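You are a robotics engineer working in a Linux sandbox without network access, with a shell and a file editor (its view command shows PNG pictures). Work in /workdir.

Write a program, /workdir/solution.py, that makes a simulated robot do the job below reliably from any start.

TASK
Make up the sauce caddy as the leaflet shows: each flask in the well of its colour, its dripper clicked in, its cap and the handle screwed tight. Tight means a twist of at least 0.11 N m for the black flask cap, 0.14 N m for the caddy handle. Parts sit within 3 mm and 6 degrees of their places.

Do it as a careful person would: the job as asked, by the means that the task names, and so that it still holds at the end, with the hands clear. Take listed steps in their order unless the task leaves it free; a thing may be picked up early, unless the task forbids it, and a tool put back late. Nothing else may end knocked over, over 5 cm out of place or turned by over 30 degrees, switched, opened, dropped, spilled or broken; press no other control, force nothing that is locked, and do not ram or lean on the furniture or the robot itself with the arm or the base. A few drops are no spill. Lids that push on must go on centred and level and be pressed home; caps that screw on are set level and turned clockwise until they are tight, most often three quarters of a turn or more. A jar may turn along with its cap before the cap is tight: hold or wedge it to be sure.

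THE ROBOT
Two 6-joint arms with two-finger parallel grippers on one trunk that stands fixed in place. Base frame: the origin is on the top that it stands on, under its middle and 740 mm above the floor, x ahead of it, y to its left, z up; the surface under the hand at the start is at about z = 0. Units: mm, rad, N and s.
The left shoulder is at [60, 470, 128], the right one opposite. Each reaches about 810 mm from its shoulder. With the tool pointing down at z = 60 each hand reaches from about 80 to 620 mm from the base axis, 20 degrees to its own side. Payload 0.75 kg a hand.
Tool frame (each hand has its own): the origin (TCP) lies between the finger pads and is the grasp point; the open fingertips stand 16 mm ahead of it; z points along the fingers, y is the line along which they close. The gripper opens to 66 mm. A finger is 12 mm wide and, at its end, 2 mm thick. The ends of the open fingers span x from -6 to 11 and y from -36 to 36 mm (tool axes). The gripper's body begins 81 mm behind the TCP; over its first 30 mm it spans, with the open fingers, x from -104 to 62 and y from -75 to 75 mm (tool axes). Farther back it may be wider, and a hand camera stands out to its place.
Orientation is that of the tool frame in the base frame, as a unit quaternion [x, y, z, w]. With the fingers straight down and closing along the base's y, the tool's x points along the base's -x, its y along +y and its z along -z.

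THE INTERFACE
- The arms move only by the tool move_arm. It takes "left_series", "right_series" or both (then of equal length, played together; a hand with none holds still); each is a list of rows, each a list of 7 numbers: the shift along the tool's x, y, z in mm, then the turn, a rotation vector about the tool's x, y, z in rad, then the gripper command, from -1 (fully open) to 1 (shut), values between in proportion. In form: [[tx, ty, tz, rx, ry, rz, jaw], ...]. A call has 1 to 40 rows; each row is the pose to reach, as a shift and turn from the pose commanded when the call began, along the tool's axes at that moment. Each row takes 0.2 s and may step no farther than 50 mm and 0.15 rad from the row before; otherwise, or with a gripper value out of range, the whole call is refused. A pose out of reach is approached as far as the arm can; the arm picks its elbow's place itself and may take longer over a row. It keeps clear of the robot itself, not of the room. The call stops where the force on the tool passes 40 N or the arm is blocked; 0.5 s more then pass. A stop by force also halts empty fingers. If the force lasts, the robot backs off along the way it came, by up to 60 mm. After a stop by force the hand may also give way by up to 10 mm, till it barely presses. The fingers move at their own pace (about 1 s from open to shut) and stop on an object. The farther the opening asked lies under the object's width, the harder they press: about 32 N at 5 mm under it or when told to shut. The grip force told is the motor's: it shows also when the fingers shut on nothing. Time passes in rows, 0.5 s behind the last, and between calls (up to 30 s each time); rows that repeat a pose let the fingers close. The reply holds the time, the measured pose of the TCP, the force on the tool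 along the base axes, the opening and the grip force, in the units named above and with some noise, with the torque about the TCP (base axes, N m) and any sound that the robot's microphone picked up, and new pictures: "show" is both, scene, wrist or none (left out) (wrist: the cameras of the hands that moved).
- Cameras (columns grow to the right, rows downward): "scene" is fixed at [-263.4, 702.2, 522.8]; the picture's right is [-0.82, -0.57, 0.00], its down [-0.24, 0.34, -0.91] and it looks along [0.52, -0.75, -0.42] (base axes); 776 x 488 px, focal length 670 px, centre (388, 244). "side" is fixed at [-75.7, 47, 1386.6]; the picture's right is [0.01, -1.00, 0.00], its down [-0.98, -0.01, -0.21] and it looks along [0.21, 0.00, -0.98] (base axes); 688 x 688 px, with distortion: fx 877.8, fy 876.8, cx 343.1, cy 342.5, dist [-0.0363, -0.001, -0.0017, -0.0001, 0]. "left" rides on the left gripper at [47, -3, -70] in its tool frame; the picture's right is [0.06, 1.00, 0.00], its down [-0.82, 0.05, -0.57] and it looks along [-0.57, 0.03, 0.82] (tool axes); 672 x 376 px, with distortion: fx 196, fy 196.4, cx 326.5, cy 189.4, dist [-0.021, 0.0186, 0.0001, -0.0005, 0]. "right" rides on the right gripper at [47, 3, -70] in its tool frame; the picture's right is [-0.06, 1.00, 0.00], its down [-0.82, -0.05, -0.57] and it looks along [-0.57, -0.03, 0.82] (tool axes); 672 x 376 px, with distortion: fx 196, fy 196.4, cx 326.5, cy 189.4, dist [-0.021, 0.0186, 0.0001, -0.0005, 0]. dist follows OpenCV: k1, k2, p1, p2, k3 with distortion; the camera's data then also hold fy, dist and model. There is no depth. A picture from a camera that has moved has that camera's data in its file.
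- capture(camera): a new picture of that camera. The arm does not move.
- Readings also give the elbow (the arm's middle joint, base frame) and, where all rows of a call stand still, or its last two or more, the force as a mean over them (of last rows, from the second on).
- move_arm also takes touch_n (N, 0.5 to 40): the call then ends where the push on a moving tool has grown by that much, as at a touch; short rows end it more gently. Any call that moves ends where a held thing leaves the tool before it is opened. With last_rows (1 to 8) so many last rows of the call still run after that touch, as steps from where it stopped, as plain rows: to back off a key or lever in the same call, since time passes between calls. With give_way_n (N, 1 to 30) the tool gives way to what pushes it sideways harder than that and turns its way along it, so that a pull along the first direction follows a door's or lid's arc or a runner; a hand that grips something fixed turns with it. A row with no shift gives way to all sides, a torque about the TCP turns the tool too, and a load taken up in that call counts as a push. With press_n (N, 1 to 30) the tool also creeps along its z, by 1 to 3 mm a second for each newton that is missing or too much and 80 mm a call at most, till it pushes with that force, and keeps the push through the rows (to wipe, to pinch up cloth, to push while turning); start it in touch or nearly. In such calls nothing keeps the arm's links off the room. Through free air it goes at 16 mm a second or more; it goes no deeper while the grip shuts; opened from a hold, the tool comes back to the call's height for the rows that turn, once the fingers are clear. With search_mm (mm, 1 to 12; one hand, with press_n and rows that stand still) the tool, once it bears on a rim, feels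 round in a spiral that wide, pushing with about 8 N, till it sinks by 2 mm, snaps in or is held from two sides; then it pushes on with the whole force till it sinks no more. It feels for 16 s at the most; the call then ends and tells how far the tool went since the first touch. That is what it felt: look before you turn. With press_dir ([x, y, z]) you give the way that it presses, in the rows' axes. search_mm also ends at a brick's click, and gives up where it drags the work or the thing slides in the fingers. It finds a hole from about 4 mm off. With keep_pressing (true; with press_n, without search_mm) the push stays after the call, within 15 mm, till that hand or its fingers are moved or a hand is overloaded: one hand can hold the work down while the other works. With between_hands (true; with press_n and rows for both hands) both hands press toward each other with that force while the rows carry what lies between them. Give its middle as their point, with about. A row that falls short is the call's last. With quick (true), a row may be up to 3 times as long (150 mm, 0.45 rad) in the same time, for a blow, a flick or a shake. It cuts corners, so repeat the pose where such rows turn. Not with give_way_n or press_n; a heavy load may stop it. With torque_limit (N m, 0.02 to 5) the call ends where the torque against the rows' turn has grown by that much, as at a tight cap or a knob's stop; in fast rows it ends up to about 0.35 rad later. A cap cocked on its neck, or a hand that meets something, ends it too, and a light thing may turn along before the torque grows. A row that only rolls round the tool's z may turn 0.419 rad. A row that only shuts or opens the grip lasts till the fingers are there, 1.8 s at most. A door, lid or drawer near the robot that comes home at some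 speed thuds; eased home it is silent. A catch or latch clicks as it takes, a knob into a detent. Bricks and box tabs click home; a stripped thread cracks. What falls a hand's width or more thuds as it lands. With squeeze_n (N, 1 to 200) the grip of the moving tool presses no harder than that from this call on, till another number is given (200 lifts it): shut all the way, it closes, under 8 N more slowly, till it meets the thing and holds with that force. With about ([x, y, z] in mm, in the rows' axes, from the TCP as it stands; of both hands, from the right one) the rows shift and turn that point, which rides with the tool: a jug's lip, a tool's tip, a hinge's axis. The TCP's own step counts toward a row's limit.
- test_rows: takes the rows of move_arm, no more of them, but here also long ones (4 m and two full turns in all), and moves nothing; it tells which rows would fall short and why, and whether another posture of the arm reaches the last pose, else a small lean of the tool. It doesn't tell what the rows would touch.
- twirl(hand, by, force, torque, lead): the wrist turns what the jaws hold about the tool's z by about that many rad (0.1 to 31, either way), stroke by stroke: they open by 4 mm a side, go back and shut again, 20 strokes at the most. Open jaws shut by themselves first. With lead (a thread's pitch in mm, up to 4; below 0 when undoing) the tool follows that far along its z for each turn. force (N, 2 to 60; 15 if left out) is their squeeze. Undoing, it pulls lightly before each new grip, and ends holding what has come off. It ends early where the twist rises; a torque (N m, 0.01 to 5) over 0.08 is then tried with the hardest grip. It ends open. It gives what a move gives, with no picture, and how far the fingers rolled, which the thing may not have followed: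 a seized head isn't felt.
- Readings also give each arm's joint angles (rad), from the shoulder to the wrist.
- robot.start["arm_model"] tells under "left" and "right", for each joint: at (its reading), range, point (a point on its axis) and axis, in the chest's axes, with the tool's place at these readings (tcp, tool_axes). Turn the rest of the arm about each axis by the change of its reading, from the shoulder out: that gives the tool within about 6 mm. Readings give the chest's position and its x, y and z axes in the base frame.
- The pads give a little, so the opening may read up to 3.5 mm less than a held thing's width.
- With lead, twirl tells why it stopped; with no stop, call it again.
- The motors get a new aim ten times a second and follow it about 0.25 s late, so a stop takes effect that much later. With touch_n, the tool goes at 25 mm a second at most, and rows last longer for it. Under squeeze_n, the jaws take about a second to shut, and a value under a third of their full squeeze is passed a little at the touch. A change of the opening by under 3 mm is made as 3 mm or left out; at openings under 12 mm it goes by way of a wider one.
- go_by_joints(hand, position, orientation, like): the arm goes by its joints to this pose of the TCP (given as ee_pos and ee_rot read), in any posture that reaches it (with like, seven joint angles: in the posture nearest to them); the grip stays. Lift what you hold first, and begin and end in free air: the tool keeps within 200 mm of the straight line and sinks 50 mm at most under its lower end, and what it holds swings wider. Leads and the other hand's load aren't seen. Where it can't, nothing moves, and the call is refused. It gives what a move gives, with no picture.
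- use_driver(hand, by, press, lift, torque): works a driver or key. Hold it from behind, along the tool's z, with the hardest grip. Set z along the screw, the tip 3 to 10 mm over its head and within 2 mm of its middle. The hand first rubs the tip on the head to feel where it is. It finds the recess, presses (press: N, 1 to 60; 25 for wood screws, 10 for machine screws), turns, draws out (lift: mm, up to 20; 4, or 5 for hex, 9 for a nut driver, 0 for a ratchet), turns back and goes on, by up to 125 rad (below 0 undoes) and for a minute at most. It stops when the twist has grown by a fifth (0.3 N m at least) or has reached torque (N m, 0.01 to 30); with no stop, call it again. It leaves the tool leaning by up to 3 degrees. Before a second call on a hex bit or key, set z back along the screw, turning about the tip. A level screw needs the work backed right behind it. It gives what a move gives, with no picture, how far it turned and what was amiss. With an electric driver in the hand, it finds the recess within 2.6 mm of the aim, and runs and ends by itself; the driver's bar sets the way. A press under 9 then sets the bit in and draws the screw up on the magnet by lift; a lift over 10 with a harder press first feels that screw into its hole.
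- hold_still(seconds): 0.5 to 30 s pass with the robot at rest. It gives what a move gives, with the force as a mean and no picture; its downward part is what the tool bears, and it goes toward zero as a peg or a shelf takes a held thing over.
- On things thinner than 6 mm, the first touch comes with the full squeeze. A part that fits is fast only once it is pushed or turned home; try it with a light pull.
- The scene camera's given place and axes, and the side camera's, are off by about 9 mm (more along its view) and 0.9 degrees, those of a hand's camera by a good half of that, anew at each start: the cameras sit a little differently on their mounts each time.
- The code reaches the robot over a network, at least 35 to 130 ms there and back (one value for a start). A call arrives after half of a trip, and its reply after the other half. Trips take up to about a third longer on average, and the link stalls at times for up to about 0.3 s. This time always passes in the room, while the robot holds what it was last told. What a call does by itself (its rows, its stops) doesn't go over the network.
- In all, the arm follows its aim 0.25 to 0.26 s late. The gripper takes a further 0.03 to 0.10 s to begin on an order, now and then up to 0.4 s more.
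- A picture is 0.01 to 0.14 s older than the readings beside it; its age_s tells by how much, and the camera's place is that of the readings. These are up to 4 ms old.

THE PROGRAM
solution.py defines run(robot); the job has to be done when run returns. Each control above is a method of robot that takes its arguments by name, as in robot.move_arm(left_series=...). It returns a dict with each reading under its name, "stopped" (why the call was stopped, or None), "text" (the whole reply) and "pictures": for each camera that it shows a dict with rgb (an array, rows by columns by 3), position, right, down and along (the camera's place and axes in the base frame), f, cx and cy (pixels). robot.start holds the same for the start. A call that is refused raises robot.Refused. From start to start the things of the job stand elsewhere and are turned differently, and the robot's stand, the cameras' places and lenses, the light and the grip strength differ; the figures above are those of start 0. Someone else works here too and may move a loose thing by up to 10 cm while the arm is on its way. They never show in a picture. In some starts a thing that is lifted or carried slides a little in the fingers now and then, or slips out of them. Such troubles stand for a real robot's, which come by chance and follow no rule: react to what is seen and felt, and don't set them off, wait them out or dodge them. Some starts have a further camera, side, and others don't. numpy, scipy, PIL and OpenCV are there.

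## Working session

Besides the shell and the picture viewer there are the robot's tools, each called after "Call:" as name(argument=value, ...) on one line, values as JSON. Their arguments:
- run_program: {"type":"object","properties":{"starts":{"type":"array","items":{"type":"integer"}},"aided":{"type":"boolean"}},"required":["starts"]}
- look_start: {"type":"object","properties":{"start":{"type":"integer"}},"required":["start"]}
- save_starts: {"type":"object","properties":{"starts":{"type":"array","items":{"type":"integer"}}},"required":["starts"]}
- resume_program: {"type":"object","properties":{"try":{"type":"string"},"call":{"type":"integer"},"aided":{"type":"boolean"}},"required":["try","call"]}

Start 0 reads:
t: 0.0
left_ee_pos: [345.9, 65.1, 220.7]
left_ee_rot: [0.004, 1.0, 0.009, -0.007]
left_force: [-0.4, -0.8, 0.5]
left_torque: [0.05, 0.03, -0.03]
left_width: 65.9
left_grasp_force: 0.1
left_joint angles: [0.955, 0.553, 0.0, 0.789, 0.002, 1.824, 0.948]
left_elbow: [179.8, 300.0, 351.8]
right_ee_pos: [332.4, -253.8, 264.6]
right_ee_rot: [-0.001, 1.0, -0.007, -0.008]
right_force: [-0.1, 0.1, -0.1]
right_torque: [0.06, -0.01, -0.02]
right_width: 65.9
right_grasp_force: 0.1
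right_joint angles: [0.67, -0.017, 0.0, 1.471, 0.0, 1.71, 0.668]
right_elbow: [102.0, -436.1, 429.0]
chest position: [-0.1, 0.1, 128.0]
chest axes: [[1.0, -0.0002, 0.0], [0.0002, 1.0, 0.0], [0.0, 0.0, 1.0]]
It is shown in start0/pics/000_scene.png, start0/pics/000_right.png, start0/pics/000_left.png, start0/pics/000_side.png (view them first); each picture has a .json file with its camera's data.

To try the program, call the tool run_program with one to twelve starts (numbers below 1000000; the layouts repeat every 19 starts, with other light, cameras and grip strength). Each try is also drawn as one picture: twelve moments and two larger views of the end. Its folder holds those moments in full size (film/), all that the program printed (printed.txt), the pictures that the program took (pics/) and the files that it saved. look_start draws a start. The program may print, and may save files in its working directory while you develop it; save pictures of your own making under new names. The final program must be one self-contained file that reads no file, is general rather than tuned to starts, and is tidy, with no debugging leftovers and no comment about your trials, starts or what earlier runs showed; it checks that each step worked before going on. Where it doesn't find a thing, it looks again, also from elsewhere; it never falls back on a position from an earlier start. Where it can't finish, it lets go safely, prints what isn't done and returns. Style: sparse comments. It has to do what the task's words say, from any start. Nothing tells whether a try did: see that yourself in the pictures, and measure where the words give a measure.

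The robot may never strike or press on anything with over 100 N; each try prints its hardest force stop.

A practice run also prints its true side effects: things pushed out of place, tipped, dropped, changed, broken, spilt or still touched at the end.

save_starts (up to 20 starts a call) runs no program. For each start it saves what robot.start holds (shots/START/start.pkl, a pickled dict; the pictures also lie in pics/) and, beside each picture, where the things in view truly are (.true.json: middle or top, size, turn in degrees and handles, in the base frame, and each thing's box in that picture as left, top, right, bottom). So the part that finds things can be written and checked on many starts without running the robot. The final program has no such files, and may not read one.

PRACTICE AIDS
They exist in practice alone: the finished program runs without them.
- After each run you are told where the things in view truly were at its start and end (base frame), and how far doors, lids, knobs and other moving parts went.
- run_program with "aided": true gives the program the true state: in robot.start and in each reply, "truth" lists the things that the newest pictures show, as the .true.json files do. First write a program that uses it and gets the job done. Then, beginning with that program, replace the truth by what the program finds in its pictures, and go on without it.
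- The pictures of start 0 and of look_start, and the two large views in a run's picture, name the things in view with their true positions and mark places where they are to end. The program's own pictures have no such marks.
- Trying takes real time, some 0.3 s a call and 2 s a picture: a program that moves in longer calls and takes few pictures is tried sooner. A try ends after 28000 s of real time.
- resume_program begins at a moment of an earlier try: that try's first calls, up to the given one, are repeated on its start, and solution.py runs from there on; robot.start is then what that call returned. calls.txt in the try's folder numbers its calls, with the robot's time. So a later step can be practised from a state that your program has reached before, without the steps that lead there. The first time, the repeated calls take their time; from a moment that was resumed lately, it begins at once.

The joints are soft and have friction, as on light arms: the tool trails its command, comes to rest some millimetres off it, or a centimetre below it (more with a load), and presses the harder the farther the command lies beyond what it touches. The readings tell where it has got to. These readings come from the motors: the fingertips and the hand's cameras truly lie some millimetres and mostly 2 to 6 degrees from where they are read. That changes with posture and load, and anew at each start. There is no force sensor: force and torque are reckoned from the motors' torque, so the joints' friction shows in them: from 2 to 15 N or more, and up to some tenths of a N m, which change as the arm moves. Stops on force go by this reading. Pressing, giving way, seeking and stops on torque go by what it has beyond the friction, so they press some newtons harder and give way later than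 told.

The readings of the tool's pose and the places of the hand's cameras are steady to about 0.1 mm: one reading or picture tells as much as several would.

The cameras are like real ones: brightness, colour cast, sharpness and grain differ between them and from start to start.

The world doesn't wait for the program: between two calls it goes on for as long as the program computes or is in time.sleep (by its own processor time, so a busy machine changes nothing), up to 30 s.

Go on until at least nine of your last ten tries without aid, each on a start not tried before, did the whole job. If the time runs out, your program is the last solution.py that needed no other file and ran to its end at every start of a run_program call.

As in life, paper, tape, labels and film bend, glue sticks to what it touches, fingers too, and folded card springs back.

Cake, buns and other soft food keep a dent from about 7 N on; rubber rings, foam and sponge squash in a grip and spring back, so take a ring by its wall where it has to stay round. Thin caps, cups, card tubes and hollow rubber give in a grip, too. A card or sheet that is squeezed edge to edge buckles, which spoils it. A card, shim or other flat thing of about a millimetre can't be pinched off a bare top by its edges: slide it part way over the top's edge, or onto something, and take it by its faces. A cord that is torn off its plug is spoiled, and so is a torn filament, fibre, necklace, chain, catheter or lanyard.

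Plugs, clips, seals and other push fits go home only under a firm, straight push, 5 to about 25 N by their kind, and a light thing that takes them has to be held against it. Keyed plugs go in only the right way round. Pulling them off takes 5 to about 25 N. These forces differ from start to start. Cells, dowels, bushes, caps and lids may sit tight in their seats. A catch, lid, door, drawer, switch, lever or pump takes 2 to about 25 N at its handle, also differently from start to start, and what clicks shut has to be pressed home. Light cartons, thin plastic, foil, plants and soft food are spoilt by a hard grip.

```bash
cd /workdir; ls -laR . | head -50; cat start0/pics/*.json; nproc; free -g; python -c "import cv2, scipy, numpy; print(cv2.__version__, scipy.__version__, numpy.__version__)"; pip list 2>/dev/null
```

```text
.:
total 16
drwxr-xr-x  4 agent agent 4096 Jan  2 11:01 .
drwxr-xr-x 22 root  root  4096 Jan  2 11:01 ..
drwxr-xr-x  2 agent agent 4096 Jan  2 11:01 pics
drwxr-xr-x  3 agent agent 4096 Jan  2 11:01 start0

./pics:
total 8
drwxr-xr-x 2 agent agent 4096 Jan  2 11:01 .
drwxr-xr-x 4 agent agent 4096 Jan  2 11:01 ..

./start0:
total 12
drwxr-xr-x 3 agent agent 4096 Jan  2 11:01 .
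drwxr-xr-x 4 agent agent 4096 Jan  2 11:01 ..
drwxr-xr-x 2 agent agent 4096 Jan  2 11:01 pics

./start0/pics:
total 1820
drwxr-xr-x 2 agent agent   4096 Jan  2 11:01 .
drwxr-xr-x 3 agent agent   4096 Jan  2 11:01 ..
-rw-r--r-- 1 agent agent    270 Jan  1  1970 000_left.json
-rw-r--r-- 1 agent agent 380039 Jan  1  1970 000_left.png
-rw-r--r-- 1 agent agent    276 Jan  1  1970 000_right.json
-rw-r--r-- 1 agent agent 283118 Jan  1  1970 000_right.png
-rw-r--r-- 1 agent agent    196 Jan  1  1970 000_scene.json
-rw-r--r-- 1 agent agent 549545 Jan  1  1970 000_scene.png
-rw-r--r-- 1 agent agent    271 Jan  1  1970 000_side.json
-rw-r--r-- 1 agent agent 617627 Jan  1  1970 000_side.png
{"position": [298.4, 61.5, 291.1], "right": [-0.05, 0.9986, 0.0181], "down": [0.8242, 0.0311, 0.5654], "along": [0.5641, 0.0432, -0.8245], "f": 196.0, "cx": 326.5, "cy": 189.4, "fy": 196.4, "dist": [-0.021, 0.0186, 0.0001, -0.0005, 0], "model": "radial", "age_s": 0.032}{"position": [286.9, -251.4, 334.8], "right": [0.0591, 0.9981, -0.0152], "down": [0.8251, -0.0403, 0.5635], "along": [0.5618, -0.0459, -0.8259], "f": 196.0, "cx": 326.5, "cy": 189.4, "fy": 196.4, "dist": [-0.021, 0.0186, 0.0001, -0.0005, 0], "model": "radial", "age_s": 0.054}{"position": [-263.4, 702.2, 522.8], "right": [-0.822, -0.5695, 0.0], "down": [-0.2388, 0.3446, -0.9079], "along": [0.5171, -0.7463, -0.4192], "f": 670.4, "cx": 388.0, "cy": 244.0, "age_s": 0.081}{"position": [-75.7, 47.0, 1386.6], "right": [0.0052, -1.0, 0.0], "down": [-0.9779, -0.0051, -0.2091], "along": [0.209, 0.0011, -0.9779], "f": 877.8, "cx": 343.1, "cy": 342.5, "fy": 876.8, "dist": [-0.0363, -0.001, -0.0017, -0.0001, 0], "model": "radial", "age_s": 0.094}2
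               total        used        free      shared  buff/cache   available
Mem:               3           0           3           0           0           3
Swap:              0           0           0
4.12.0 1.16.1 2.3.5
```

View /workdir/start0/pics/000_scene.png

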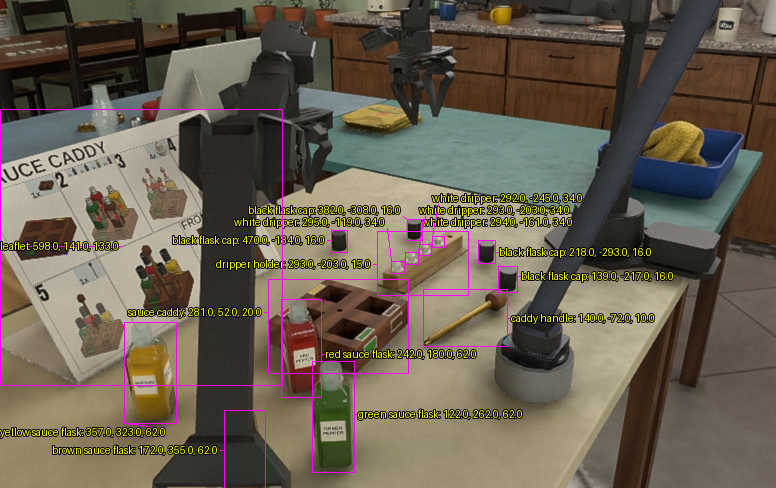

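View /workdir/start0/pics/000_side.png

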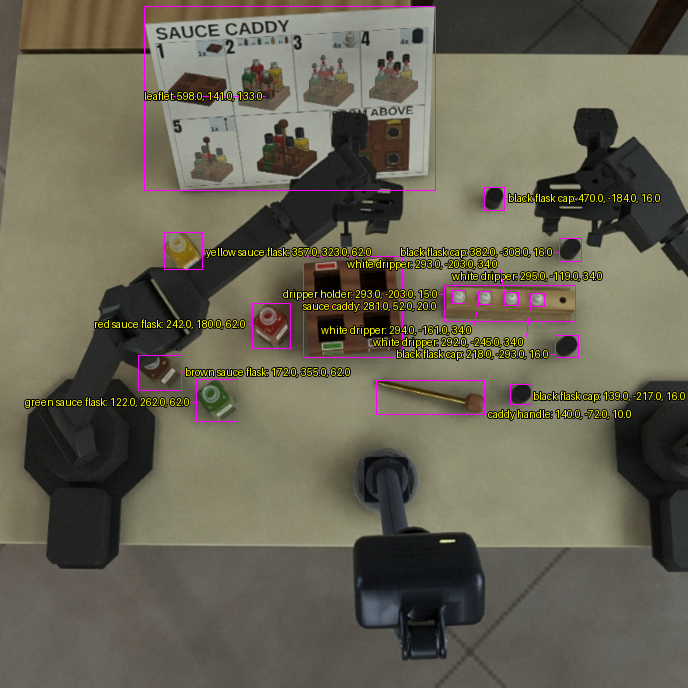

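View /workdir/start0/pics/000_left.png

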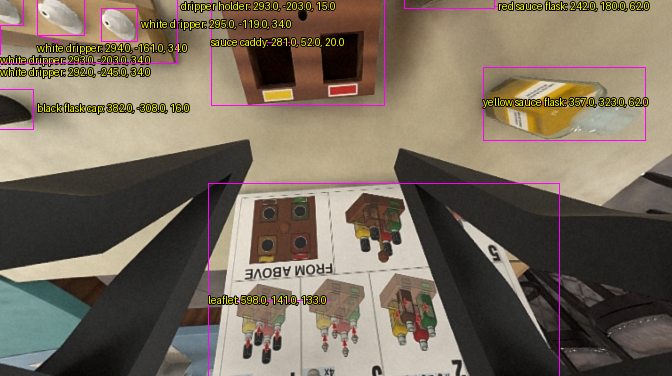

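View /workdir/start0/pics/000_right.png

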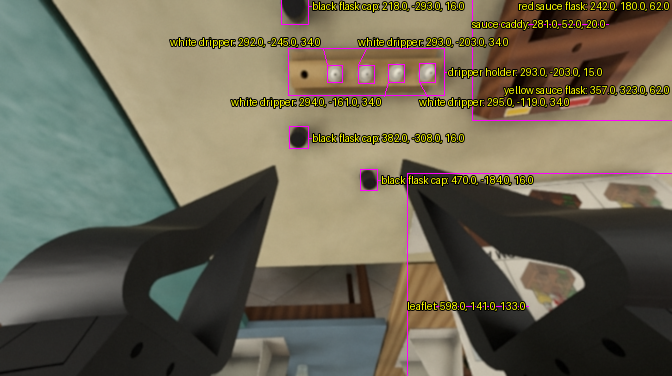

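Call:
save_starts(starts=[0,1,2,3,4,5,6,7,8,9,10,11,12,13,14,15,16,17,18])

```text
shots/0: start.pkl, pics/000_scene.true.json, pics/000_right.true.json, pics/000_left.true.json, pics/000_side.true.json
shots/1: start.pkl, pics/000_scene.true.json, pics/000_right.true.json, pics/000_left.true.json, pics/000_side.true.json
shots/2: start.pkl, pics/000_scene.true.json, pics/000_right.true.json, pics/000_left.true.json, pics/000_side.true.json
shots/3: start.pkl, pics/000_scene.true.json, pics/000_right.true.json, pics/000_left.true.json, pics/000_side.true.json
shots/4: start.pkl, pics/000_scene.true.json, pics/000_right.true.json, pics/000_left.true.json, pics/000_side.true.json
shots/5: start.pkl, pics/000_scene.true.json, pics/000_right.true.json, pics/000_left.true.json, pics/000_side.true.json
shots/6: start.pkl, pics/000_scene.true.json, pics/000_right.true.json, pics/000_left.true.json, pics/000_side.true.json
shots/7: start.pkl, pics/000_scene.true.json, pics/000_right.true.json, pics/000_left.true.json, pics/000_side.true.json
shots/8: start.pkl, pics/000_scene.true.json, pics/000_right.true.json, pics/000_left.true.json, pics/000_side.true.json
shots/9: start.pkl, pics/000_scene.true.json, pics/000_right.true.json, pics/000_left.true.json, pics/000_side.true.json
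shots/10: start.pkl, pics/000_scene.true.json, pics/000_right.true.json, pics/000_left.true.json, pics/000_side.true.json
shots/11: start.pkl, pics/000_scene.true.json, pics/000_right.true.json, pics/000_left.true.json, pics/000_side.true.json
shots/12: start.pkl, pics/000_scene.true.json, pics/000_right.true.json, pics/000_left.true.json, pics/000_side.true.json
shots/13: start.pkl, pics/000_scene.true.json, pics/000_right.true.json, pics/000_left.true.json, pics/000_side.true.json
shots/14: start.pkl, pics/000_scene.true.json, pics/000_right.true.json, pics/000_left.true.json, pics/000_side.true.json
shots/15: start.pkl, pics/000_scene.true.json, pics/000_right.true.json, pics/000_left.true.json, pics/000_side.true.json
shots/16: start.pkl, pics/000_scene.true.json, pics/000_right.true.json, pics/000_left.true.json, pics/000_side.true.json
shots/17: start.pkl, pics/000_scene.true.json, pics/000_right.true.json, pics/000_left.true.json, pics/000_side.true.json
shots/18: start.pkl, pics/000_scene.true.json, pics/000_right.true.json, pics/000_left.true.json, pics/000_side.true.json
```

```bash
cd /workdir; ls -la shots/0 shots/0/pics; cat shots/0/pics/000_side.true.json; echo; python -c "
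import pickle
s=pickle.load(open('shots/0/start.pkl','rb'))
for k,v in s.items():
    if k=='pictures':
        for c,p in v.items():
            print(c,{a:(b if a!='rgb' else b.shape) for a,b in p.items()})
    else: print(k,':',v)
"
```

```text
shots/0:
total 3996
drwxr-xr-x  3 agent agent    4096 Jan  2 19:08 .
drwxr-xr-x 21 agent agent    4096 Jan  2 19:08 ..
drwxr-xr-x  2 agent agent    4096 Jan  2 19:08 pics
-rw-r--r--  1 agent agent 4077445 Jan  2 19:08 start.pkl

shots/0/pics:
total 1824
drwxr-xr-x 2 agent agent   4096 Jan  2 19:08 .
drwxr-xr-x 3 agent agent   4096 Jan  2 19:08 ..
-rw-r--r-- 1 agent agent    270 Jan  1  1970 000_left.json
-rw-r--r-- 1 agent agent 380457 Jan  1  1970 000_left.png
-rw-r--r-- 1 agent agent   2572 Jan  1  1970 000_left.true.json
-rw-r--r-- 1 agent agent    276 Jan  1  1970 000_right.json
-rw-r--r-- 1 agent agent 272796 Jan  1  1970 000_right.png
-rw-r--r-- 1 agent agent   2631 Jan  1  1970 000_right.true.json
-rw-r--r-- 1 agent agent    196 Jan  1  1970 000_scene.json
-rw-r--r-- 1 agent agent 542646 Jan  1  1970 000_scene.png
-rw-r--r-- 1 agent agent   2758 Jan  1  1970 000_scene.true.json
-rw-r--r-- 1 agent agent    271 Jan  1  1970 000_side.json
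-rw-r--r-- 1 agent agent 624930 Jan  1  1970 000_side.png
-rw-r--r-- 1 agent agent   2758 Jan  1  1970 000_side.true.json
{"time_s": 0.0, "things": [{"name": "sauce caddy", "centre": [281.0, 52.0, 20.0], "size": [148.0, 148.0, 40.0], "yaw": -85.0, "tilt": 0, "foot_top_z": [0.0, 40.0], "box": [303, 256, 402, 357]}, {"name": "red sauce flask", "centre": [242.0, 180.0, 62.0], "size": [42.0, 42.0, 124.0], "yaw": 144.0, "tilt": 0, "foot_top_z": [0.0, 124.0], "box": [252, 303, 290, 348]}, {"name": "yellow sauce flask", "centre": [357.0, 323.0, 62.0], "size": [42.0, 42.0, 124.0], "yaw": -52.0, "tilt": 0, "foot_top_z": [0.0, 124.0], "box": [164, 232, 202, 269]}, {"name": "green sauce flask", "centre": [122.0, 262.0, 62.0], "size": [42.0, 42.0, 124.0], "yaw": -52.0, "tilt": 0, "foot_top_z": [0.0, 124.0], "box": [196, 379, 237, 421]}, {"name": "brown sauce flask", "centre": [172.0, 355.0, 62.0], "size": [42.0, 42.0, 124.0], "yaw": -129.0, "tilt": 0, "foot_top_z": [0.0, 124.0], "box": [138, 355, 181, 390]}, {"name": "white dripper", "centre": [295.0, -119.0, 34.0], "size": [21.0, 21.0, 23.0], "yaw": -92.0, "tilt": 0, "foot_top_z": [22.0, 45.0], "box": [452, 290, 465, 303]}, {"name": "black flask cap", "centre": [139.0, -217.0, 16.0], "size": [29.0, 29.0, 32.0], "yaw": 78.0, "tilt": 0, "foot_top_z": [0.0, 33.0], "box": [510, 384, 531, 404]}, {"name": "white dripper", "centre": [294.0, -161.0, 34.0], "size": [21.0, 21.0, 23.0], "yaw": -92.0, "tilt": 0, "foot_top_z": [22.0, 45.0], "box": [478, 291, 491, 304]}, {"name": "black flask cap", "centre": [470.0, -184.0, 16.0], "size": [29.0, 29.0, 32.0], "yaw": 75.0, "tilt": 0, "foot_top_z": [0.0, 33.0], "box": [484, 187, 504, 210]}, {"name": "white dripper", "centre": [293.0, -203.0, 34.0], "size": [21.0, 21.0, 23.0], "yaw": -92.0, "tilt":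 0, "foot_top_z": [22.0, 45.0], "box": [504, 292, 518, 305]}, {"name": "black flask cap", "centre": [382.0, -308.0, 16.0], "size": [29.0, 29.0, 32.0], "yaw": 177.0, "tilt": 0, "foot_top_z": [0.0, 33.0], "box": [559, 238, 581, 261]}, {"name": "white dripper", "centre": [292.0, -245.0, 34.0], "size": [21.0, 21.0, 23.0], "yaw": -92.0, "tilt": 0, "foot_top_z": [22.0, 45.0], "box": [530, 293, 544, 306]}, {"name": "black flask cap", "centre": [218.0, -293.0, 16.0], "size": [29.0, 29.0, 32.0], "yaw": -160.0, "tilt": 0, "foot_top_z": [0.0, 33.0], "box": [555, 335, 578, 357]}, {"name": "caddy handle", "centre": [140.0, -72.0, 10.0], "size": [30.0, 30.0, 173.0], "yaw": 1.0, "tilt": 86, "foot_top_z": [-14.0, 34.0], "box": [376, 380, 484, 414]}, {"name": "dripper holder", "centre": [293.0, -203.0, 15.0], "size": [208.0, 56.0, 30.0], "yaw": -92.0, "tilt": 0, "foot_top_z": [0.0, 30.0], "box": [444, 285, 575, 321]}, {"name": "leaflet", "centre": [598.0, 141.0, 133.0], "size": [420.0, 193.0, 265.0], "yaw": -86.0, "tilt": 0, "foot_top_z": [0.0, 265.0], "box": [144, 6, 435, 190]}]}
stopped : None
text : t: 0.0
left_ee_pos: [345.9, 65.1, 220.7]
left_ee_rot: [0.004, 1.0, 0.009, -0.007]
left_force: [-0.4, -0.8, 0.5]
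left_torque: [0.05, 0.03, -0.03]
left_width: 65.9
left_grasp_force: 0.1
left_joint angles: [0.955, 0.553, 0.0, 0.789, 0.002, 1.824, 0.948]
left_elbow: [179.8, 300.0, 351.8]
right_ee_pos: [332.4, -253.8, 264.6]
right_ee_rot: [-0.001, 1.0, -0.007, -0.008]
right_force: [-0.1, 0.1, -0.1]
right_torque: [0.06, -0.01, -0.02]
right_width: 65.9
right_grasp_force: 0.1
right_joint angles: [0.67, -0.017, 0.0, 1.471, 0.0, 1.71, 0.668]
right_elbow: [102.0, -436.1, 429.0]
chest position: [-0.1, 0.1, 128.0]
chest axes: [[1.0, -0.0002, 0.0], [0.0002, 1.0, 0.0], [0.0, 0.0, 1.0]]
t : 0.0
left_ee_pos : [345.9, 65.1, 220.7]
left_ee_rot : [0.004, 1.0, 0.009, -0.007]
left_force : [-0.4, -0.8, 0.5]
left_torque : [0.05, 0.03, -0.03]
left_width : 65.9
left_grasp_force : 0.1
left_joint angles : [0.955, 0.553, 0.0, 0.789, 0.002, 1.824, 0.948]
left_elbow : [179.8, 300.0, 351.8]
right_ee_pos : [332.4, -253.8, 264.6]
right_ee_rot : [-0.001, 1.0, -0.007, -0.008]
right_force : [-0.1, 0.1, -0.1]
right_torque : [0.06, -0.01, -0.02]
right_width : 65.9
right_grasp_force : 0.1
right_joint angles : [0.67, -0.017, 0.0, 1.471, 0.0, 1.71, 0.668]
right_elbow : [102.0, -436.1, 429.0]
chest position : [-0.1, 0.1, 128.0]
chest axes : [[1.0, -0.0002, 0.0], [0.0002, 1.0, 0.0], [0.0, 0.0, 1.0]]
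scene {'position': array([-263.4,  702.2,  522.8]), 'right': array([-0.822 , -0.5695,  0.    ]), 'down': array([-0.2388,  0.3446, -0.9079]), 'along': array([ 0.5171, -0.7463, -0.4192]), 'f': 670.4, 'cx': 388.0, 'cy': 244.0, 'age_s': 0.081, 'rgb': (488, 776, 3)}
right {'position': array([ 286.9, -251.4,  334.8]), 'right': array([ 0.0591,  0.9981, -0.0152]), 'down': array([ 0.8251, -0.0403,  0.5635]), 'along': array([ 0.5618, -0.0459, -0.8259]), 'f': 196.0, 'cx': 326.5, 'cy': 189.4, 'fy': 196.4, 'dist': array([-0.021 ,  0.0186,  0.0001, -0.0005,  0.    ]), 'model': 'radial', 'age_s': 0.054, 'rgb': (376, 672, 3)}
left {'position': array([298.4,  61.5, 291.1]), 'right': array([-0.05  ,  0.9986,  0.0181]), 'down': array([0.8242, 0.0311, 0.5654]), 'along': array([ 0.5641,  0.0432, -0.8245]), 'f': 196.0, 'cx': 326.5, 'cy': 189.4, 'fy': 196.4, 'dist': array([-0.021 ,  0.0186,  0.0001, -0.0005,  0.    ]), 'model': 'radial', 'age_s': 0.032, 'rgb': (376, 672, 3)}
side {'position': array([ -75.7,   47. , 1386.6]), 'right': array([ 0.0052, -1.    ,  0.    ]), 'down': array([-0.9779, -0.0051, -0.2091]), 'along': array([ 0.209 ,  0.0011, -0.9779]), 'f': 877.8, 'cx': 343.1, 'cy': 342.5, 'fy': 876.8, 'dist': array([-0.0363, -0.001 , -0.0017, -0.0001,  0.    ]), 'model': 'radial', 'age_s': 0.094, 'rgb': (688, 688, 3)}
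arm_model : {'left': {'at': [0.95557, 0.55257, 0.0, 0.78889, 0.00244, 1.82335, 0.94736], 'range': [[-3.05433, 3.05433], [-1.81514, 1.22173], [0.0, 0.0], [0.03491, 3.10669], [-3.05433, 3.05433], [-1.8326, 2.19911], [-3.05433, 3.05433]], 'point': [[60.0, 470.0, -48.0], [60.0, 470.0, 0.0], [60.0, 470.0, 0.0], [180.1, 300.0, 224.1], [292.6, 141.0, 269.6], [348.8, 61.4, 292.3], [347.2, 63.3, 187.6]], 'axis': [[0.0, 0.0, -1.0], [0.8166, 0.5772, 0.0], [0.0, 0.0, 0.0], [0.8166, 0.5772, 0.0], [-0.562, 0.7953, -0.2273], [0.8169, 0.5767, -0.0023], [0.0153, -0.0177, 0.9997]], 'slides': [False, False, False, False, False, False, False], 'tcp': [345.8, 65.0, 92.6], 'tool_axes': [[-0.9999, 0.0079, 0.0147], [0.0082, 0.9998, 0.0176], [-0.0145, 0.0177, -0.9997]]}, 'right': {'at': [0.67073, -0.01763, 0.0, 1.47061, -0.00017, 1.71077, 0.66776], 'range': [[-3.05433, 3.05433], [-1.81514, 1.22173], [0.0, 0.0], [0.03491, 3.10669], [-3.05433, 3.05433], [-1.8326, 2.19911], [-3.05433, 3.05433]], 'point': [[60.0, -470.0, -48.0], [60.0, -470.0, 0.0], [60.0, -470.0, 0.0], [102.5, -436.3, 301.0], [258.1, -312.8, 324.5], [335.9, -251.1, 336.3], [334.1, -252.6, 231.6]], 'axis': [[0.0, 0.0, 1.0], [-0.6216, 0.7834, 0.0], [0.0, 0.0, 0.0], [-0.6216, 0.7834, 0.0], [0.7779, 0.6173, 0.1175], [-0.6215, 0.7834, -0.0002], [-0.0172, -0.0139, -0.9998]], 'slides': [False, False, False, False, False, False, False], 'tcp': [332.5, -253.9, 136.6], 'tool_axes': [[-0.9999, -0.0021, 0.0164], [-0.0023, 0.9999, -0.0138], [-0.0164, -0.0139, -0.9998]]}}
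```

```bash
cd /workdir; cat > tools_list.py <<'E'
import json,glob,pickle
for s in range(19):
    st=pickle.load(open(f'shots/{s}/start.pkl','rb'))
    th={}
    print('==',s,list(st['pictures']), st['left_ee_pos'], st['right_ee_pos'], st['chest position'], st['arm_model']['left']['point'][1], st['arm_model']['right']['point'][1], st['pictures']['scene']['position'])
    seen=set()
    for c in ['side','scene','left','right']:
        try: j=json.load(open(f'shots/{s}/pics/000_{c}.true.json'))
        except: continue
        for t in j['things']:
            k=(t['name'],tuple(t['centre']))
            if k in seen: continue
            seen.add(k)
            th.setdefault(t['name'],[]).append((t['centre'],t['yaw'],t['size'],t['tilt']))
    for n in sorted(th):
        print('  ',n,th[n][0][2],[(tuple(int(x) for x in a[0]),int(a[1]))+((a[3],) if a[3] else ()) for a in th[n]])
E
python tools_list.py
```

```text
== 0 ['scene', 'right', 'left', 'side'] [345.9, 65.1, 220.7] [332.4, -253.8, 264.6] [-0.1, 0.1, 128.0] [60.0, 470.0, 0.0] [60.0, -470.0, 0.0] [-263.4  702.2  522.8]
   black flask cap [29.0, 29.0, 32.0] [((139, -217, 16), 78), ((470, -184, 16), 75), ((382, -308, 16), 177), ((218, -293, 16), -160)]
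   brown sauce flask [42.0, 42.0, 124.0] [((172, 355, 62), -129)]
   caddy handle [30.0, 30.0, 173.0] [((140, -72, 10), 1, 86)]
   dripper holder [208.0, 56.0, 30.0] [((293, -203, 15), -92)]
   green sauce flask [42.0, 42.0, 124.0] [((122, 262, 62), -52)]
   leaflet [420.0, 193.0, 265.0] [((598, 141, 133), -86)]
   red sauce flask [42.0, 42.0, 124.0] [((242, 180, 62), 144)]
   sauce caddy [148.0, 148.0, 40.0] [((281, 52, 20), -85)]
   white dripper [21.0, 21.0, 23.0] [((295, -119, 34), -92), ((294, -161, 34), -92), ((293, -203, 34), -92), ((292, -245, 34), -92)]
   yellow sauce flask [42.0, 42.0, 124.0] [((357, 323, 62), -52)]
== 1 ['scene', 'right', 'left', 'side'] [316.7, 156.5, 221.8] [332.9, -113.6, 256.8] [0.2, -0.0, 128.0] [60.0, 470.0, 0.0] [60.0, -470.0, 0.0] [-367.  -581.9  520.6]
   black flask cap [29.0, 29.0, 32.0] [((24, 104, 16), -41), ((-35, -198, 16), 108), ((294, -227, 16), 136), ((94, -93, 16), -34)]
   brown sauce flask [42.0, 42.0, 124.0] [((259, 280, 62), -106)]
   caddy handle [30.0, 30.0, 173.0] [((301, -59, 10), -60, 86)]
   dripper holder [208.0, 56.0, 30.0] [((220, -205, 15), -90)]
   green sauce flask [42.0, 42.0, 124.0] [((294, 88, 62), -175)]
   leaflet [420.0, 193.0, 265.0] [((517, -15, 133), -89)]
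   red sauce flask [42.0, 42.0, 124.0] [((-27, 209, 62), -73)]
   sauce caddy [148.0, 148.0, 40.0] [((144, 61, 20), -173)]
   white dripper [21.0, 21.0, 23.0] [((220, -121, 34), -90), ((220, -163, 34), -90), ((220, -205, 34), -90), ((220, -247, 34), -90)]
   yellow sauce flask [42.0, 42.0, 124.0] [((214, 351, 62), -35)]
== 2 ['scene', 'right', 'left', 'side'] [342.3, 87.6, 257.8] [267.8, -104.5, 274.3] [-0.1, -0.1, 128.1] [60.0, 470.0, 0.0] [60.0, -470.0, 0.0] [-266.8  527.2  444.4]
   black flask cap [29.0, 29.0, 32.0] [((472, -140, 16), 77), ((359, -333, 16), 66), ((217, -148, 16), -147), ((122, -245, 16), -73)]
   brown sauce flask [42.0, 42.0, 124.0] [((104, 260, 62), -121)]
   caddy handle [30.0, 30.0, 173.0] [((272, -64, 10), -58, 86)]
   dripper holder [208.0, 56.0, 30.0] [((300, -169, 15), -96)]
   green sauce flask [42.0, 42.0, 124.0] [((313, 259, 62), -19)]
   leaflet [420.0, 193.0, 265.0] [((616, -48, 133), -86)]
   red sauce flask [42.0, 42.0, 124.0] [((450, 59, 62), -130)]
   sauce caddy [148.0, 148.0, 40.0] [((293, 90, 20), 84)]
   white dripper [21.0, 21.0, 23.0] [((309, -86, 34), -96), ((304, -128, 34), -96), ((300, -169, 34), -96), ((295, -211, 34), -96)]
   yellow sauce flask [42.0, 42.0, 124.0] [((134, 20, 62), -148)]
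== 3 ['scene', 'right', 'left', 'side'] [286.4, 22.7, 220.1] [312.3, -279.3, 335.1] [-0.2, 0.1, 128.1] [60.0, 470.0, 0.0] [60.0, -470.0, 0.0] [757.6 636.1 381.5]
   black flask cap [29.0, 29.0, 32.0] [((88, -299, 16), -131), ((246, -323, 16), -174), ((57, -139, 16), 6), ((120, -232, 16), 108)]
   brown sauce flask [42.0, 42.0, 124.0] [((287, 303, 62), 14)]
   caddy handle [30.0, 30.0, 173.0] [((364, -291, 10), -53, 86)]
   dripper holder [208.0, 56.0, 30.0] [((341, -204, 15), -106)]
   green sauce flask [42.0, 42.0, 124.0] [((202, 262, 62), -6)]
   leaflet [420.0, 193.0, 265.0] [((601, 89, 133), -97)]
   red sauce flask [42.0, 42.0, 124.0] [((347, -44, 62), -36)]
   sauce caddy [148.0, 148.0, 40.0] [((211, 47, 20), 177)]
   white dripper [21.0, 21.0, 23.0] [((364, -123, 34), -106), ((352, -163, 34), -106), ((341, -204, 34), -106), ((330, -244, 34), -106)]
   yellow sauce flask [42.0, 42.0, 124.0] [((410, 226, 62), -18)]
== 4 ['scene', 'right', 'left', 'side'] [340.3, 91.6, 220.7] [316.0, -274.1, 316.8] [-0.0, 0.1, 128.0] [60.0, 470.0, 0.0] [60.0, -470.0, 0.0] [-501.6  530.6  446.8]
   black flask cap [29.0, 29.0, 32.0] [((146, -97, 16), -178), ((136, -343, 16), -32), ((450, -382, 16), -43), ((64, -267, 16), 110)]
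   brown sauce flask [42.0, 42.0, 124.0] [((101, 273, 62), -109)]
   caddy handle [30.0, 30.0, 173.0] [((379, -238, 10), 179, 86)]
   dripper holder [208.0, 56.0, 30.0] [((292, -196, 15), -86)]
   green sauce flask [42.0, 42.0, 124.0] [((304, 205, 62), 20)]
   leaflet [420.0, 193.0, 265.0] [((500, 109, 133), -86)]
   red sauce flask [42.0, 42.0, 124.0] [((149, 93, 62), 70)]
   sauce caddy [148.0, 148.0, 40.0] [((292, 14, 20), -85)]
   white dripper [21.0, 21.0, 23.0] [((286, -112, 34), -86), ((289, -154, 34), -86), ((292, -196, 34), -86), ((295, -238, 34), -86)]
   yellow sauce flask [42.0, 42.0, 124.0] [((314, 299, 62), 70)]
== 5 ['scene', 'right', 'left', 'side'] [393.9, 470.3, 201.8] [326.8, -332.8, 323.9] [0.1, 0.0, 128.1] [60.0, 470.0, 0.0] [60.0, -470.0, 0.0] [ 164.8 -985.8  348. ]
   black flask cap [29.0, 29.0, 32.0] [((177, -110, 16), 166), ((189, -185, 16), -12), ((163, -277, 16), 15), ((447, -331, 16), 33)]
   brown sauce flask [42.0, 42.0, 124.0] [((84, 64, 62), 32)]
   caddy handle [30.0, 30.0, 173.0] [((261, -459, 10), 35, 86)]
   dripper holder [208.0, 56.0, 30.0] [((307, -295, 15), -66)]
   green sauce flask [42.0, 42.0, 124.0] [((216, 61, 62), -119)]
   red sauce flask [42.0, 42.0, 124.0] [((110, -55, 62), -175)]
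   sauce caddy [148.0, 148.0, 40.0] [((327, -84, 20), 169)]
   white dripper [21.0, 21.0, 23.0] [((274, -218, 34), -66), ((291, -256, 34), -66), ((307, -295, 34), -66), ((324, -333, 34), -66)]
   yellow sauce flask [42.0, 42.0, 124.0] [((359, 178, 62), 87)]
== 6 ['scene', 'right', 'left', 'side'] [337.5, 103.0, 220.9] [307.4, -174.4, 279.3] [0.0, -0.0, 127.8] [60.0, 470.0, 0.0] [60.0, -470.0, 0.0] [-457.4  911.   472. ]
   black flask cap [29.0, 29.0, 32.0] [((359, -225, 16), -173), ((197, -333, 16), 119), ((275, -193, 16), 47), ((202, -200, 16), -39)]
   brown sauce flask [42.0, 42.0, 124.0] [((350, 348, 62), 158)]
   caddy handle [30.0, 30.0, 173.0] [((273, -287, 10), -76, 86)]
   dripper holder [208.0, 56.0, 30.0] [((433, -131, 15), -89)]
   green sauce flask [42.0, 42.0, 124.0] [((216, 49, 62), 60)]
   leaflet [420.0, 193.0, 265.0] [((656, 77, 133), -91)]
   red sauce flask [42.0, 42.0, 124.0] [((462, 229, 62), 170)]
   sauce caddy [148.0, 148.0, 40.0] [((419, 85, 20), 100)]
   white dripper [21.0, 21.0, 23.0] [((431, -47, 34), -89), ((432, -89, 34), -89), ((433, -131, 34), -89), ((434, -173, 34), -89)]
   yellow sauce flask [42.0, 42.0, 124.0] [((457, 336, 62), -69)]
== 7 ['scene', 'right', 'left', 'side'] [314.0, 162.2, 264.0] [277.8, -71.7, 269.0] [-0.1, 0.2, 128.0] [60.0, 470.0, 0.0] [60.0, -470.0, 0.0] [-29.  819.5 422.1]
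   black flask cap [29.0, 29.0, 32.0] [((457, 81, 16), 83), ((107, -175, 16), 83), ((430, -343, 16), -96), ((470, -237, 16), 85)]
   brown sauce flask [42.0, 42.0, 124.0] [((439, -5, 62), -84)]
   caddy handle [30.0, 30.0, 173.0] [((208, -379, 10), -126, 86)]
   dripper holder [208.0, 56.0, 30.0] [((360, -145, 15), -92)]
   green sauce flask [42.0, 42.0, 124.0] [((297, 367, 62), -44)]
   leaflet [420.0, 193.0, 265.0] [((619, 17, 133), -97)]
   red sauce flask [42.0, 42.0, 124.0] [((313, 268, 62), -41)]
   sauce caddy [148.0, 148.0, 40.0] [((320, 71, 20), -91)]
   white dripper [21.0, 21.0, 23.0] [((362, -61, 34), -92), ((361, -103, 34), -92), ((360, -145, 34), -92), ((359, -187, 34), -92)]
   yellow sauce flask [42.0, 42.0, 124.0] [((399, 327, 62), -160)]
== 8 ['scene', 'right', 'left', 'side'] [395.7, 469.3, 277.9] [310.4, -402.6, 283.2] [-0.2, 0.1, 128.0] [60.0, 470.0, 0.0] [60.0, -470.0, 0.0] [ 763.7 -638.6  549. ]
   black flask cap [29.0, 29.0, 32.0] [((189, -342, 16), -147), ((382, -246, 16), 13), ((187, -203, 16), 155), ((223, -417, 16), -155)]
   brown sauce flask [42.0, 42.0, 124.0] [((77, 139, 62), -108)]
   caddy handle [30.0, 30.0, 173.0] [((13, -150, 10), -116, 86)]
   dripper holder [208.0, 56.0, 30.0] [((270, -255, 15), -90)]
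   green sauce flask [42.0, 42.0, 124.0] [((252, 97, 62), 74)]
   red sauce flask [42.0, 42.0, 124.0] [((232, 200, 62), 143)]
   sauce caddy [148.0, 148.0, 40.0] [((314, -30, 20), -10)]
   white dripper [21.0, 21.0, 23.0] [((270, -171, 34), -90), ((270, -213, 34), -90), ((270, -255, 34), -90), ((270, -297, 34), -90)]
   yellow sauce flask [42.0, 42.0, 124.0] [((283, 313, 62), -144)]
== 9 ['scene', 'right', 'left', 'side'] [344.3, 73.3, 220.4] [356.0, -216.8, 221.9] [0.1, -0.1, 128.0] [60.0, 470.0, 0.0] [60.0, -470.0, 0.0] [ 151.  -836.2  317. ]
   black flask cap [29.0, 29.0, 32.0] [((219, -273, 16), 37), ((507, -109, 16), 3), ((495, -292, 16), -17), ((501, -224, 16), -140)]
   brown sauce flask [42.0, 42.0, 124.0] [((257, 376, 62), -64)]
   caddy handle [30.0, 30.0, 173.0] [((238, -331, 10), -73, 86)]
   dripper holder [208.0, 56.0, 30.0] [((370, -155, 15), -90)]
   green sauce flask [42.0, 42.0, 124.0] [((227, 147, 62), 101)]
   leaflet [420.0, 193.0, 265.0] [((666, 162, 133), -86)]
   red sauce flask [42.0, 42.0, 124.0] [((452, 288, 62), 180)]
   sauce caddy [148.0, 148.0, 40.0] [((413, 64, 20), -111)]
   white dripper [21.0, 21.0, 23.0] [((370, -71, 34), -90), ((370, -113, 34), -90), ((370, -155, 34), -90), ((370, -197, 34), -90)]
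   yellow sauce flask [42.0, 42.0, 124.0] [((344, 231, 62), 144)]
== 10 ['scene', 'right', 'left', 'side'] [287.6, 2.5, 220.2] [316.8, -273.2, 270.3] [-0.2, -0.1, 127.9] [60.0, 470.0, 0.0] [60.0, -470.0, 0.0] [ -0.  750.7 465.5]
   black flask cap [29.0, 29.0, 32.0] [((357, -181, 16), -112), ((97, -332, 16), -10), ((179, -64, 16), 88), ((92, -116, 16), -30)]
   brown sauce flask [42.0, 42.0, 124.0] [((120, 182, 62), 93)]
   caddy handle [30.0, 30.0, 173.0] [((244, -290, 10), -29, 86)]
   dripper holder [208.0, 56.0, 30.0] [((201, -264, 15), -97)]
   green sauce flask [42.0, 42.0, 124.0] [((-1, 170, 62), -41)]
   leaflet [420.0, 193.0, 265.0] [((549, -119, 133), -91)]
   red sauce flask [42.0, 42.0, 124.0] [((205, 203, 62), 3)]
   sauce caddy [148.0, 148.0, 40.0] [((313, -7, 20), 165)]
   white dripper [21.0, 21.0, 23.0] [((212, -181, 34), -97), ((206, -222, 34), -97), ((201, -264, 34), -97), ((196, -306, 34), -97)]
   yellow sauce flask [42.0, 42.0, 124.0] [((310, 158, 62), -148)]
== 11 ['scene', 'right', 'left', 'side'] [343.6, 78.6, 220.7] [321.2, -145.0, 221.5] [0.1, 0.1, 128.1] [60.0, 470.0, 0.0] [60.0, -470.0, 0.0] [ 66.5 799.  500.3]
   black flask cap [29.0, 29.0, 32.0] [((436, -224, 16), -69), ((134, -338, 16), 42), ((308, -401, 16), 0), ((352, -33, 16), -138)]
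   brown sauce flask [42.0, 42.0, 124.0] [((252, 229, 62), -157)]
   caddy handle [30.0, 30.0, 173.0] [((162, -204, 10), 174, 86)]
   dripper holder [208.0, 56.0, 30.0] [((312, -190, 15), -92)]
   green sauce flask [42.0, 42.0, 124.0] [((469, 242, 62), 136)]
   leaflet [420.0, 193.0, 265.0] [((596, -49, 133), -93)]
   red sauce flask [42.0, 42.0, 124.0] [((240, 367, 62), 157)]
   sauce caddy [148.0, 148.0, 40.0] [((204, 17, 20), 0)]
   white dripper [21.0, 21.0, 23.0] [((314, -106, 34), -92), ((313, -148, 34), -92), ((312, -190, 34), -92), ((311, -232, 34), -92)]
   yellow sauce flask [42.0, 42.0, 124.0] [((387, 142, 62), 110)]
== 12 ['scene', 'right', 'left', 'side'] [333.7, 114.8, 244.8] [367.3, -196.8, 221.5] [0.0, -0.0, 127.9] [60.0, 470.0, 0.0] [60.0, -470.0, 0.0] [108.1 815.5 531.3]
   black flask cap [29.0, 29.0, 32.0] [((174, -164, 16), 28), ((89, -218, 16), -107), ((255, -233, 16), 17), ((353, -295, 16), -9)]
   brown sauce flask [42.0, 42.0, 124.0] [((394, 325, 62), 133)]
   caddy handle [30.0, 30.0, 173.0] [((463, 19, 10), -38, 86)]
   dripper holder [208.0, 56.0, 30.0] [((370, -155, 15), -90)]
   green sauce flask [42.0, 42.0, 124.0] [((141, 296, 62), -23)]
   leaflet [420.0, 193.0, 265.0] [((641, -16, 133), -90)]
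   red sauce flask [42.0, 42.0, 124.0] [((332, 231, 62), -22)]
   sauce caddy [148.0, 148.0, 40.0] [((309, 67, 20), -91)]
   white dripper [21.0, 21.0, 23.0] [((370, -71, 34), -90), ((370, -113, 34), -90), ((370, -155, 34), -90), ((370, -197, 34), -90)]
   yellow sauce flask [42.0, 42.0, 124.0] [((248, 183, 62), 6)]
== 13 ['scene', 'right', 'left', 'side'] [351.2, 32.4, 219.2] [408.5, -289.5, 221.1] [-0.1, -0.1, 127.9] [60.0, 470.0, 0.0] [60.0, -470.0, 0.0] [248.6 826.7 442.2]
   black flask cap [29.0, 29.0, 32.0] [((164, -244, 16), -38), ((235, -377, 16), -66), ((187, -183, 16), -180), ((229, -273, 16), -66)]
   brown sauce flask [42.0, 42.0, 124.0] [((445, -117, 62), -144)]
   caddy handle [30.0, 30.0, 173.0] [((425, -412, 10), -116, 86)]
   dripper holder [208.0, 56.0, 30.0] [((355, -233, 15), -88)]
   green sauce flask [42.0, 42.0, 124.0] [((280, 274, 62), -94)]
   leaflet [420.0, 193.0, 265.0] [((641, 37, 133), -98)]
   red sauce flask [42.0, 42.0, 124.0] [((445, 17, 62), 112)]
   sauce caddy [148.0, 148.0, 40.0] [((323, -29, 20), -88)]
   white dripper [21.0, 21.0, 23.0] [((351, -149, 34), -88), ((353, -191, 34), -88), ((355, -233, 34), -88), ((356, -275, 34), -88)]
   yellow sauce flask [42.0, 42.0, 124.0] [((298, 109, 62), 9)]
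== 14 ['scene', 'right', 'left', 'side'] [338.9, 97.6, 257.0] [308.3, -170.0, 248.9] [0.0, -0.1, 128.0] [60.0, 470.0, 0.0] [60.0, -470.0, 0.0] [376.3 764.7 498.8]
   black flask cap [29.0, 29.0, 32.0] [((228, -142, 16), -168), ((427, -79, 16), 119), ((139, -181, 16), 138), ((437, -168, 16), -108)]
   brown sauce flask [42.0, 42.0, 124.0] [((114, 159, 62), 19)]
   caddy handle [30.0, 30.0, 173.0] [((85, -252, 10), -78, 86)]
   dripper holder [208.0, 56.0, 30.0] [((314, -186, 15), -88)]
   green sauce flask [42.0, 42.0, 124.0] [((217, 235, 62), 132)]
   leaflet [420.0, 193.0, 265.0] [((589, 34, 133), -95)]
   red sauce flask [42.0, 42.0, 124.0] [((319, 260, 62), 122)]
   sauce caddy [148.0, 148.0, 40.0] [((243, 23, 20), -83)]
   white dripper [21.0, 21.0, 23.0] [((312, -102, 34), -88), ((313, -144, 34), -88), ((314, -186, 34), -88), ((316, -228, 34), -88)]
   yellow sauce flask [42.0, 42.0, 124.0] [((325, 180, 62), 38)]
== 15 ['scene', 'right', 'left', 'side'] [328.2, 127.7, 220.4] [319.6, -147.4, 220.8] [-0.1, 0.1, 128.0] [60.0, 470.0, 0.0] [60.0, -470.0, 0.0] [-373.9  644.3  434.2]
   black flask cap [29.0, 29.0, 32.0] [((431, -206, 16), -171), ((352, -178, 16), 56), ((51, -175, 16), 20), ((120, -89, 16), 161)]
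   brown sauce flask [42.0, 42.0, 124.0] [((334, 211, 62), 177)]
   caddy handle [30.0, 30.0, 173.0] [((178, -284, 10), -178, 86)]
   dripper holder [208.0, 56.0, 30.0] [((265, -134, 15), -90)]
   green sauce flask [42.0, 42.0, 124.0] [((131, 203, 62), 174)]
   leaflet [420.0, 193.0, 265.0] [((538, 66, 133), -77)]
   red sauce flask [42.0, 42.0, 124.0] [((189, 283, 62), 129)]
   sauce caddy [148.0, 148.0, 40.0] [((196, 79, 20), -98)]
   white dripper [21.0, 21.0, 23.0] [((265, -50, 34), -90), ((265, -92, 34), -90), ((265, -134, 34), -90), ((265, -176, 34), -90)]
   yellow sauce flask [42.0, 42.0, 124.0] [((292, 397, 62), 164)]
== 16 ['scene', 'right', 'left', 'side'] [393.8, 471.4, 201.8] [301.0, -290.6, 327.2] [0.1, -0.0, 127.9] [60.0, 470.0, 0.0] [60.0, -470.0, 0.0] [  95.8 -842.9  507.6]
   black flask cap [29.0, 29.0, 32.0] [((293, -214, 16), -115), ((117, -164, 16), 83), ((198, -268, 16), -131), ((207, -427, 16), -100)]
   brown sauce flask [42.0, 42.0, 124.0] [((450, 91, 62), -113)]
   caddy handle [30.0, 30.0, 173.0] [((475, -33, 10), -13, 86)]
   dripper holder [208.0, 56.0, 30.0] [((395, -263, 15), -94)]
   green sauce flask [42.0, 42.0, 124.0] [((135, 250, 62), 131)]
   red sauce flask [42.0, 42.0, 124.0] [((354, 125, 62), 80)]
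   sauce caddy [148.0, 148.0, 40.0] [((318, -45, 20), -92)]
   white dripper [21.0, 21.0, 23.0] [((401, -179, 34), -94), ((398, -221, 34), -94), ((395, -263, 34), -94), ((392, -304, 34), -94)]
   yellow sauce flask [42.0, 42.0, 124.0] [((285, 142, 62), 25)]
== 17 ['scene', 'right', 'left', 'side'] [326.5, 135.0, 220.5] [320.4, -145.5, 221.0] [-0.0, -0.0, 128.0] [60.0, 470.0, 0.0] [60.0, -470.0, 0.0] [ 193.1 -899.1  333.1]
   black flask cap [29.0, 29.0, 32.0] [((205, -273, 16), 50), ((297, 224, 16), -178), ((164, -17, 16), 107), ((527, -189, 16), -152)]
   brown sauce flask [42.0, 42.0, 124.0] [((172, 189, 62), 122)]
   caddy handle [30.0, 30.0, 173.0] [((367, -363, 10), -90, 86)]
   dripper holder [208.0, 56.0, 30.0] [((378, -149, 15), -88)]
   green sauce flask [42.0, 42.0, 124.0] [((301, 373, 62), 60)]
   leaflet [420.0, 193.0, 265.0] [((633, 203, 133), -83)]
   red sauce flask [42.0, 42.0, 124.0] [((171, 300, 62), 76)]
   sauce caddy [148.0, 148.0, 40.0] [((314, 58, 20), -97)]
   white dripper [21.0, 21.0, 23.0] [((375, -65, 34), -88), ((376, -107, 34), -88), ((378, -149, 34), -88), ((379, -191, 34), -88)]
   yellow sauce flask [42.0, 42.0, 124.0] [((461, 1, 62), -89)]
== 18 ['scene', 'right', 'left', 'side'] [344.8, 69.9, 220.1] [353.7, -220.4, 222.1] [-0.0, -0.1, 127.8] [60.0, 470.0, 0.0] [60.0, -470.0, 0.0] [-235.  -557.1  430.3]
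   black flask cap [29.0, 29.0, 32.0] [((334, -298, 16), 180), ((255, -146, 16), -81), ((520, -189, 16), -178), ((274, -308, 16), 99)]
   brown sauce flask [42.0, 42.0, 124.0] [((386, 385, 62), 145)]
   caddy handle [30.0, 30.0, 173.0] [((126, -172, 10), 102, 86)]
   dripper holder [208.0, 56.0, 30.0] [((386, -146, 15), -95)]
   green sauce flask [42.0, 42.0, 124.0] [((320, 262, 62), -179)]
   leaflet [420.0, 193.0, 265.0] [((645, 107, 133), -101)]
   red sauce flask [42.0, 42.0, 124.0] [((245, 412, 62), -86)]
   sauce caddy [148.0, 148.0, 40.0] [((297, 59, 20), -8)]
   white dripper [21.0, 21.0, 23.0] [((393, -63, 34), -95), ((389, -105, 34), -95), ((386, -146, 34), -95), ((382, -188, 34), -95)]
   yellow sauce flask [42.0, 42.0, 124.0] [((209, 249, 62), -72)]
```

```bash
cd /workdir; mkdir -p v; cat > tools_mont.py <<'E'
import pickle,cv2,numpy as np
def mont(cam,ss,cols,name,sc=1):
    ims=[]
    for s in ss:
        st=pickle.load(open(f'shots/{s}/start.pkl','rb'))
        im=st['pictures'][cam]['rgb'][:,:,::-1].copy()
        H,W={'side':(688,688),'scene':(488,776)}.get(cam,(376,672))
        print(s,cam,im.shape,st['pictures'][cam]['f'],st['pictures'][cam]['position'])
        im=cv2.resize(im,(int(W*sc),int(H*sc)),interpolation=cv2.INTER_AREA)
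        cv2.putText(im,str(s),(5,25),0,0.8,(0,255,255),2)
        ims.append(im)
    while len(ims)%cols: ims.append(ims[0]*0)
    cv2.imwrite(name,np.vstack([np.hstack(ims[i:i+cols]) for i in range(0,len(ims),cols)]))
mont('side',range(0,9),3,'v/side_a.png',0.8)
mont('side',range(9,19),4,'v/side_b.png',0.7)
mont('scene',range(0,19),4,'v/scene_a.png',0.6)
E
python tools_mont.py
```

```text
0 side (688, 688, 3) 877.8 [ -75.7   47.  1386.6]
1 side (688, 688, 3) 790.1 [  -2.5  -54.7 1035.4]
2 side (688, 688, 3) 630.7 [  26.7 -227.5  949.2]
3 side (688, 688, 3) 877.8 [-227.     2.2 1366.9]
4 side (688, 688, 3) 770.2 [-9.0000e+01 -6.0000e-01  1.0748e+03]
5 side (688, 688, 3) 562.6 [  40.9   93.8 1136.1]
6 side (688, 688, 3) 675.4 [ 122.9   36.7 1014.1]
7 side (688, 688, 3) 591.4 [ -35.2  -57.2 1067.5]
8 side (688, 688, 3) 539.4 [ -14.6   97.5 1108.6]
9 side (688, 688, 3) 786.0 [-4.0000e-01 -3.1870e+02  1.3384e+03]
10 side (688, 688, 3) 517.8 [ -19.5   52.9 1049.9]
11 side (688, 688, 3) 667.5 [ 496.7  149.3 1014.6]
12 side (688, 688, 3) 829.0 [-193.3 -163.  1324.9]
13 side (688, 688, 3) 612.6 [ -65.1 -159.6 1063.2]
14 side (688, 688, 3) 726.5 [  90.4   44.6 1005.9]
15 side (688, 688, 3) 697.1 [9.5000e+00 1.0000e+00 1.0372e+03]
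16 side (688, 688, 3) 557.2 [  36.8   81.3 1088.8]
17 side (688, 688, 3) 542.5 [  65.3  243.1 1048.4]
18 side (688, 688, 3) 663.1 [ 35.7 -12.3 992.7]
0 scene (488, 776, 3) 670.4 [-263.4  702.2  522.8]
1 scene (488, 776, 3) 623.4 [-367.  -581.9  520.6]
2 scene (488, 776, 3) 617.4 [-266.8  527.2  444.4]
3 scene (488, 776, 3) 609.1 [757.6 636.1 381.5]
4 scene (488, 776, 3) 670.4 [-501.6  530.6  446.8]
5 scene (488, 776, 3) 633.4 [ 164.8 -985.8  348. ]
6 scene (488, 776, 3) 670.4 [-457.4  911.   472. ]
7 scene (488, 776, 3) 670.4 [-29.  819.5 422.1]
8 scene (488, 776, 3) 670.4 [ 763.7 -638.6  549. ]
9 scene (488, 776, 3) 666.3 [ 151.  -836.2  317. ]
10 scene (488, 776, 3) 629.6 [ -0.  750.7 465.5]
11 scene (488, 776, 3) 634.0 [ 66.5 799.  500.3]
12 scene (488, 776, 3) 670.4 [108.1 815.5 531.3]
13 scene (488, 776, 3) 670.4 [248.6 826.7 442.2]
14 scene (488, 776, 3) 670.4 [376.3 764.7 498.8]
15 scene (488, 776, 3) 670.4 [-373.9  644.3  434.2]
16 scene (488, 776, 3) 623.3 [  95.8 -842.9  507.6]
17 scene (488, 776, 3) 657.6 [ 193.1 -899.1  333.1]
18 scene (488, 776, 3) 590.9 [-235.  -557.1  430.3]
```

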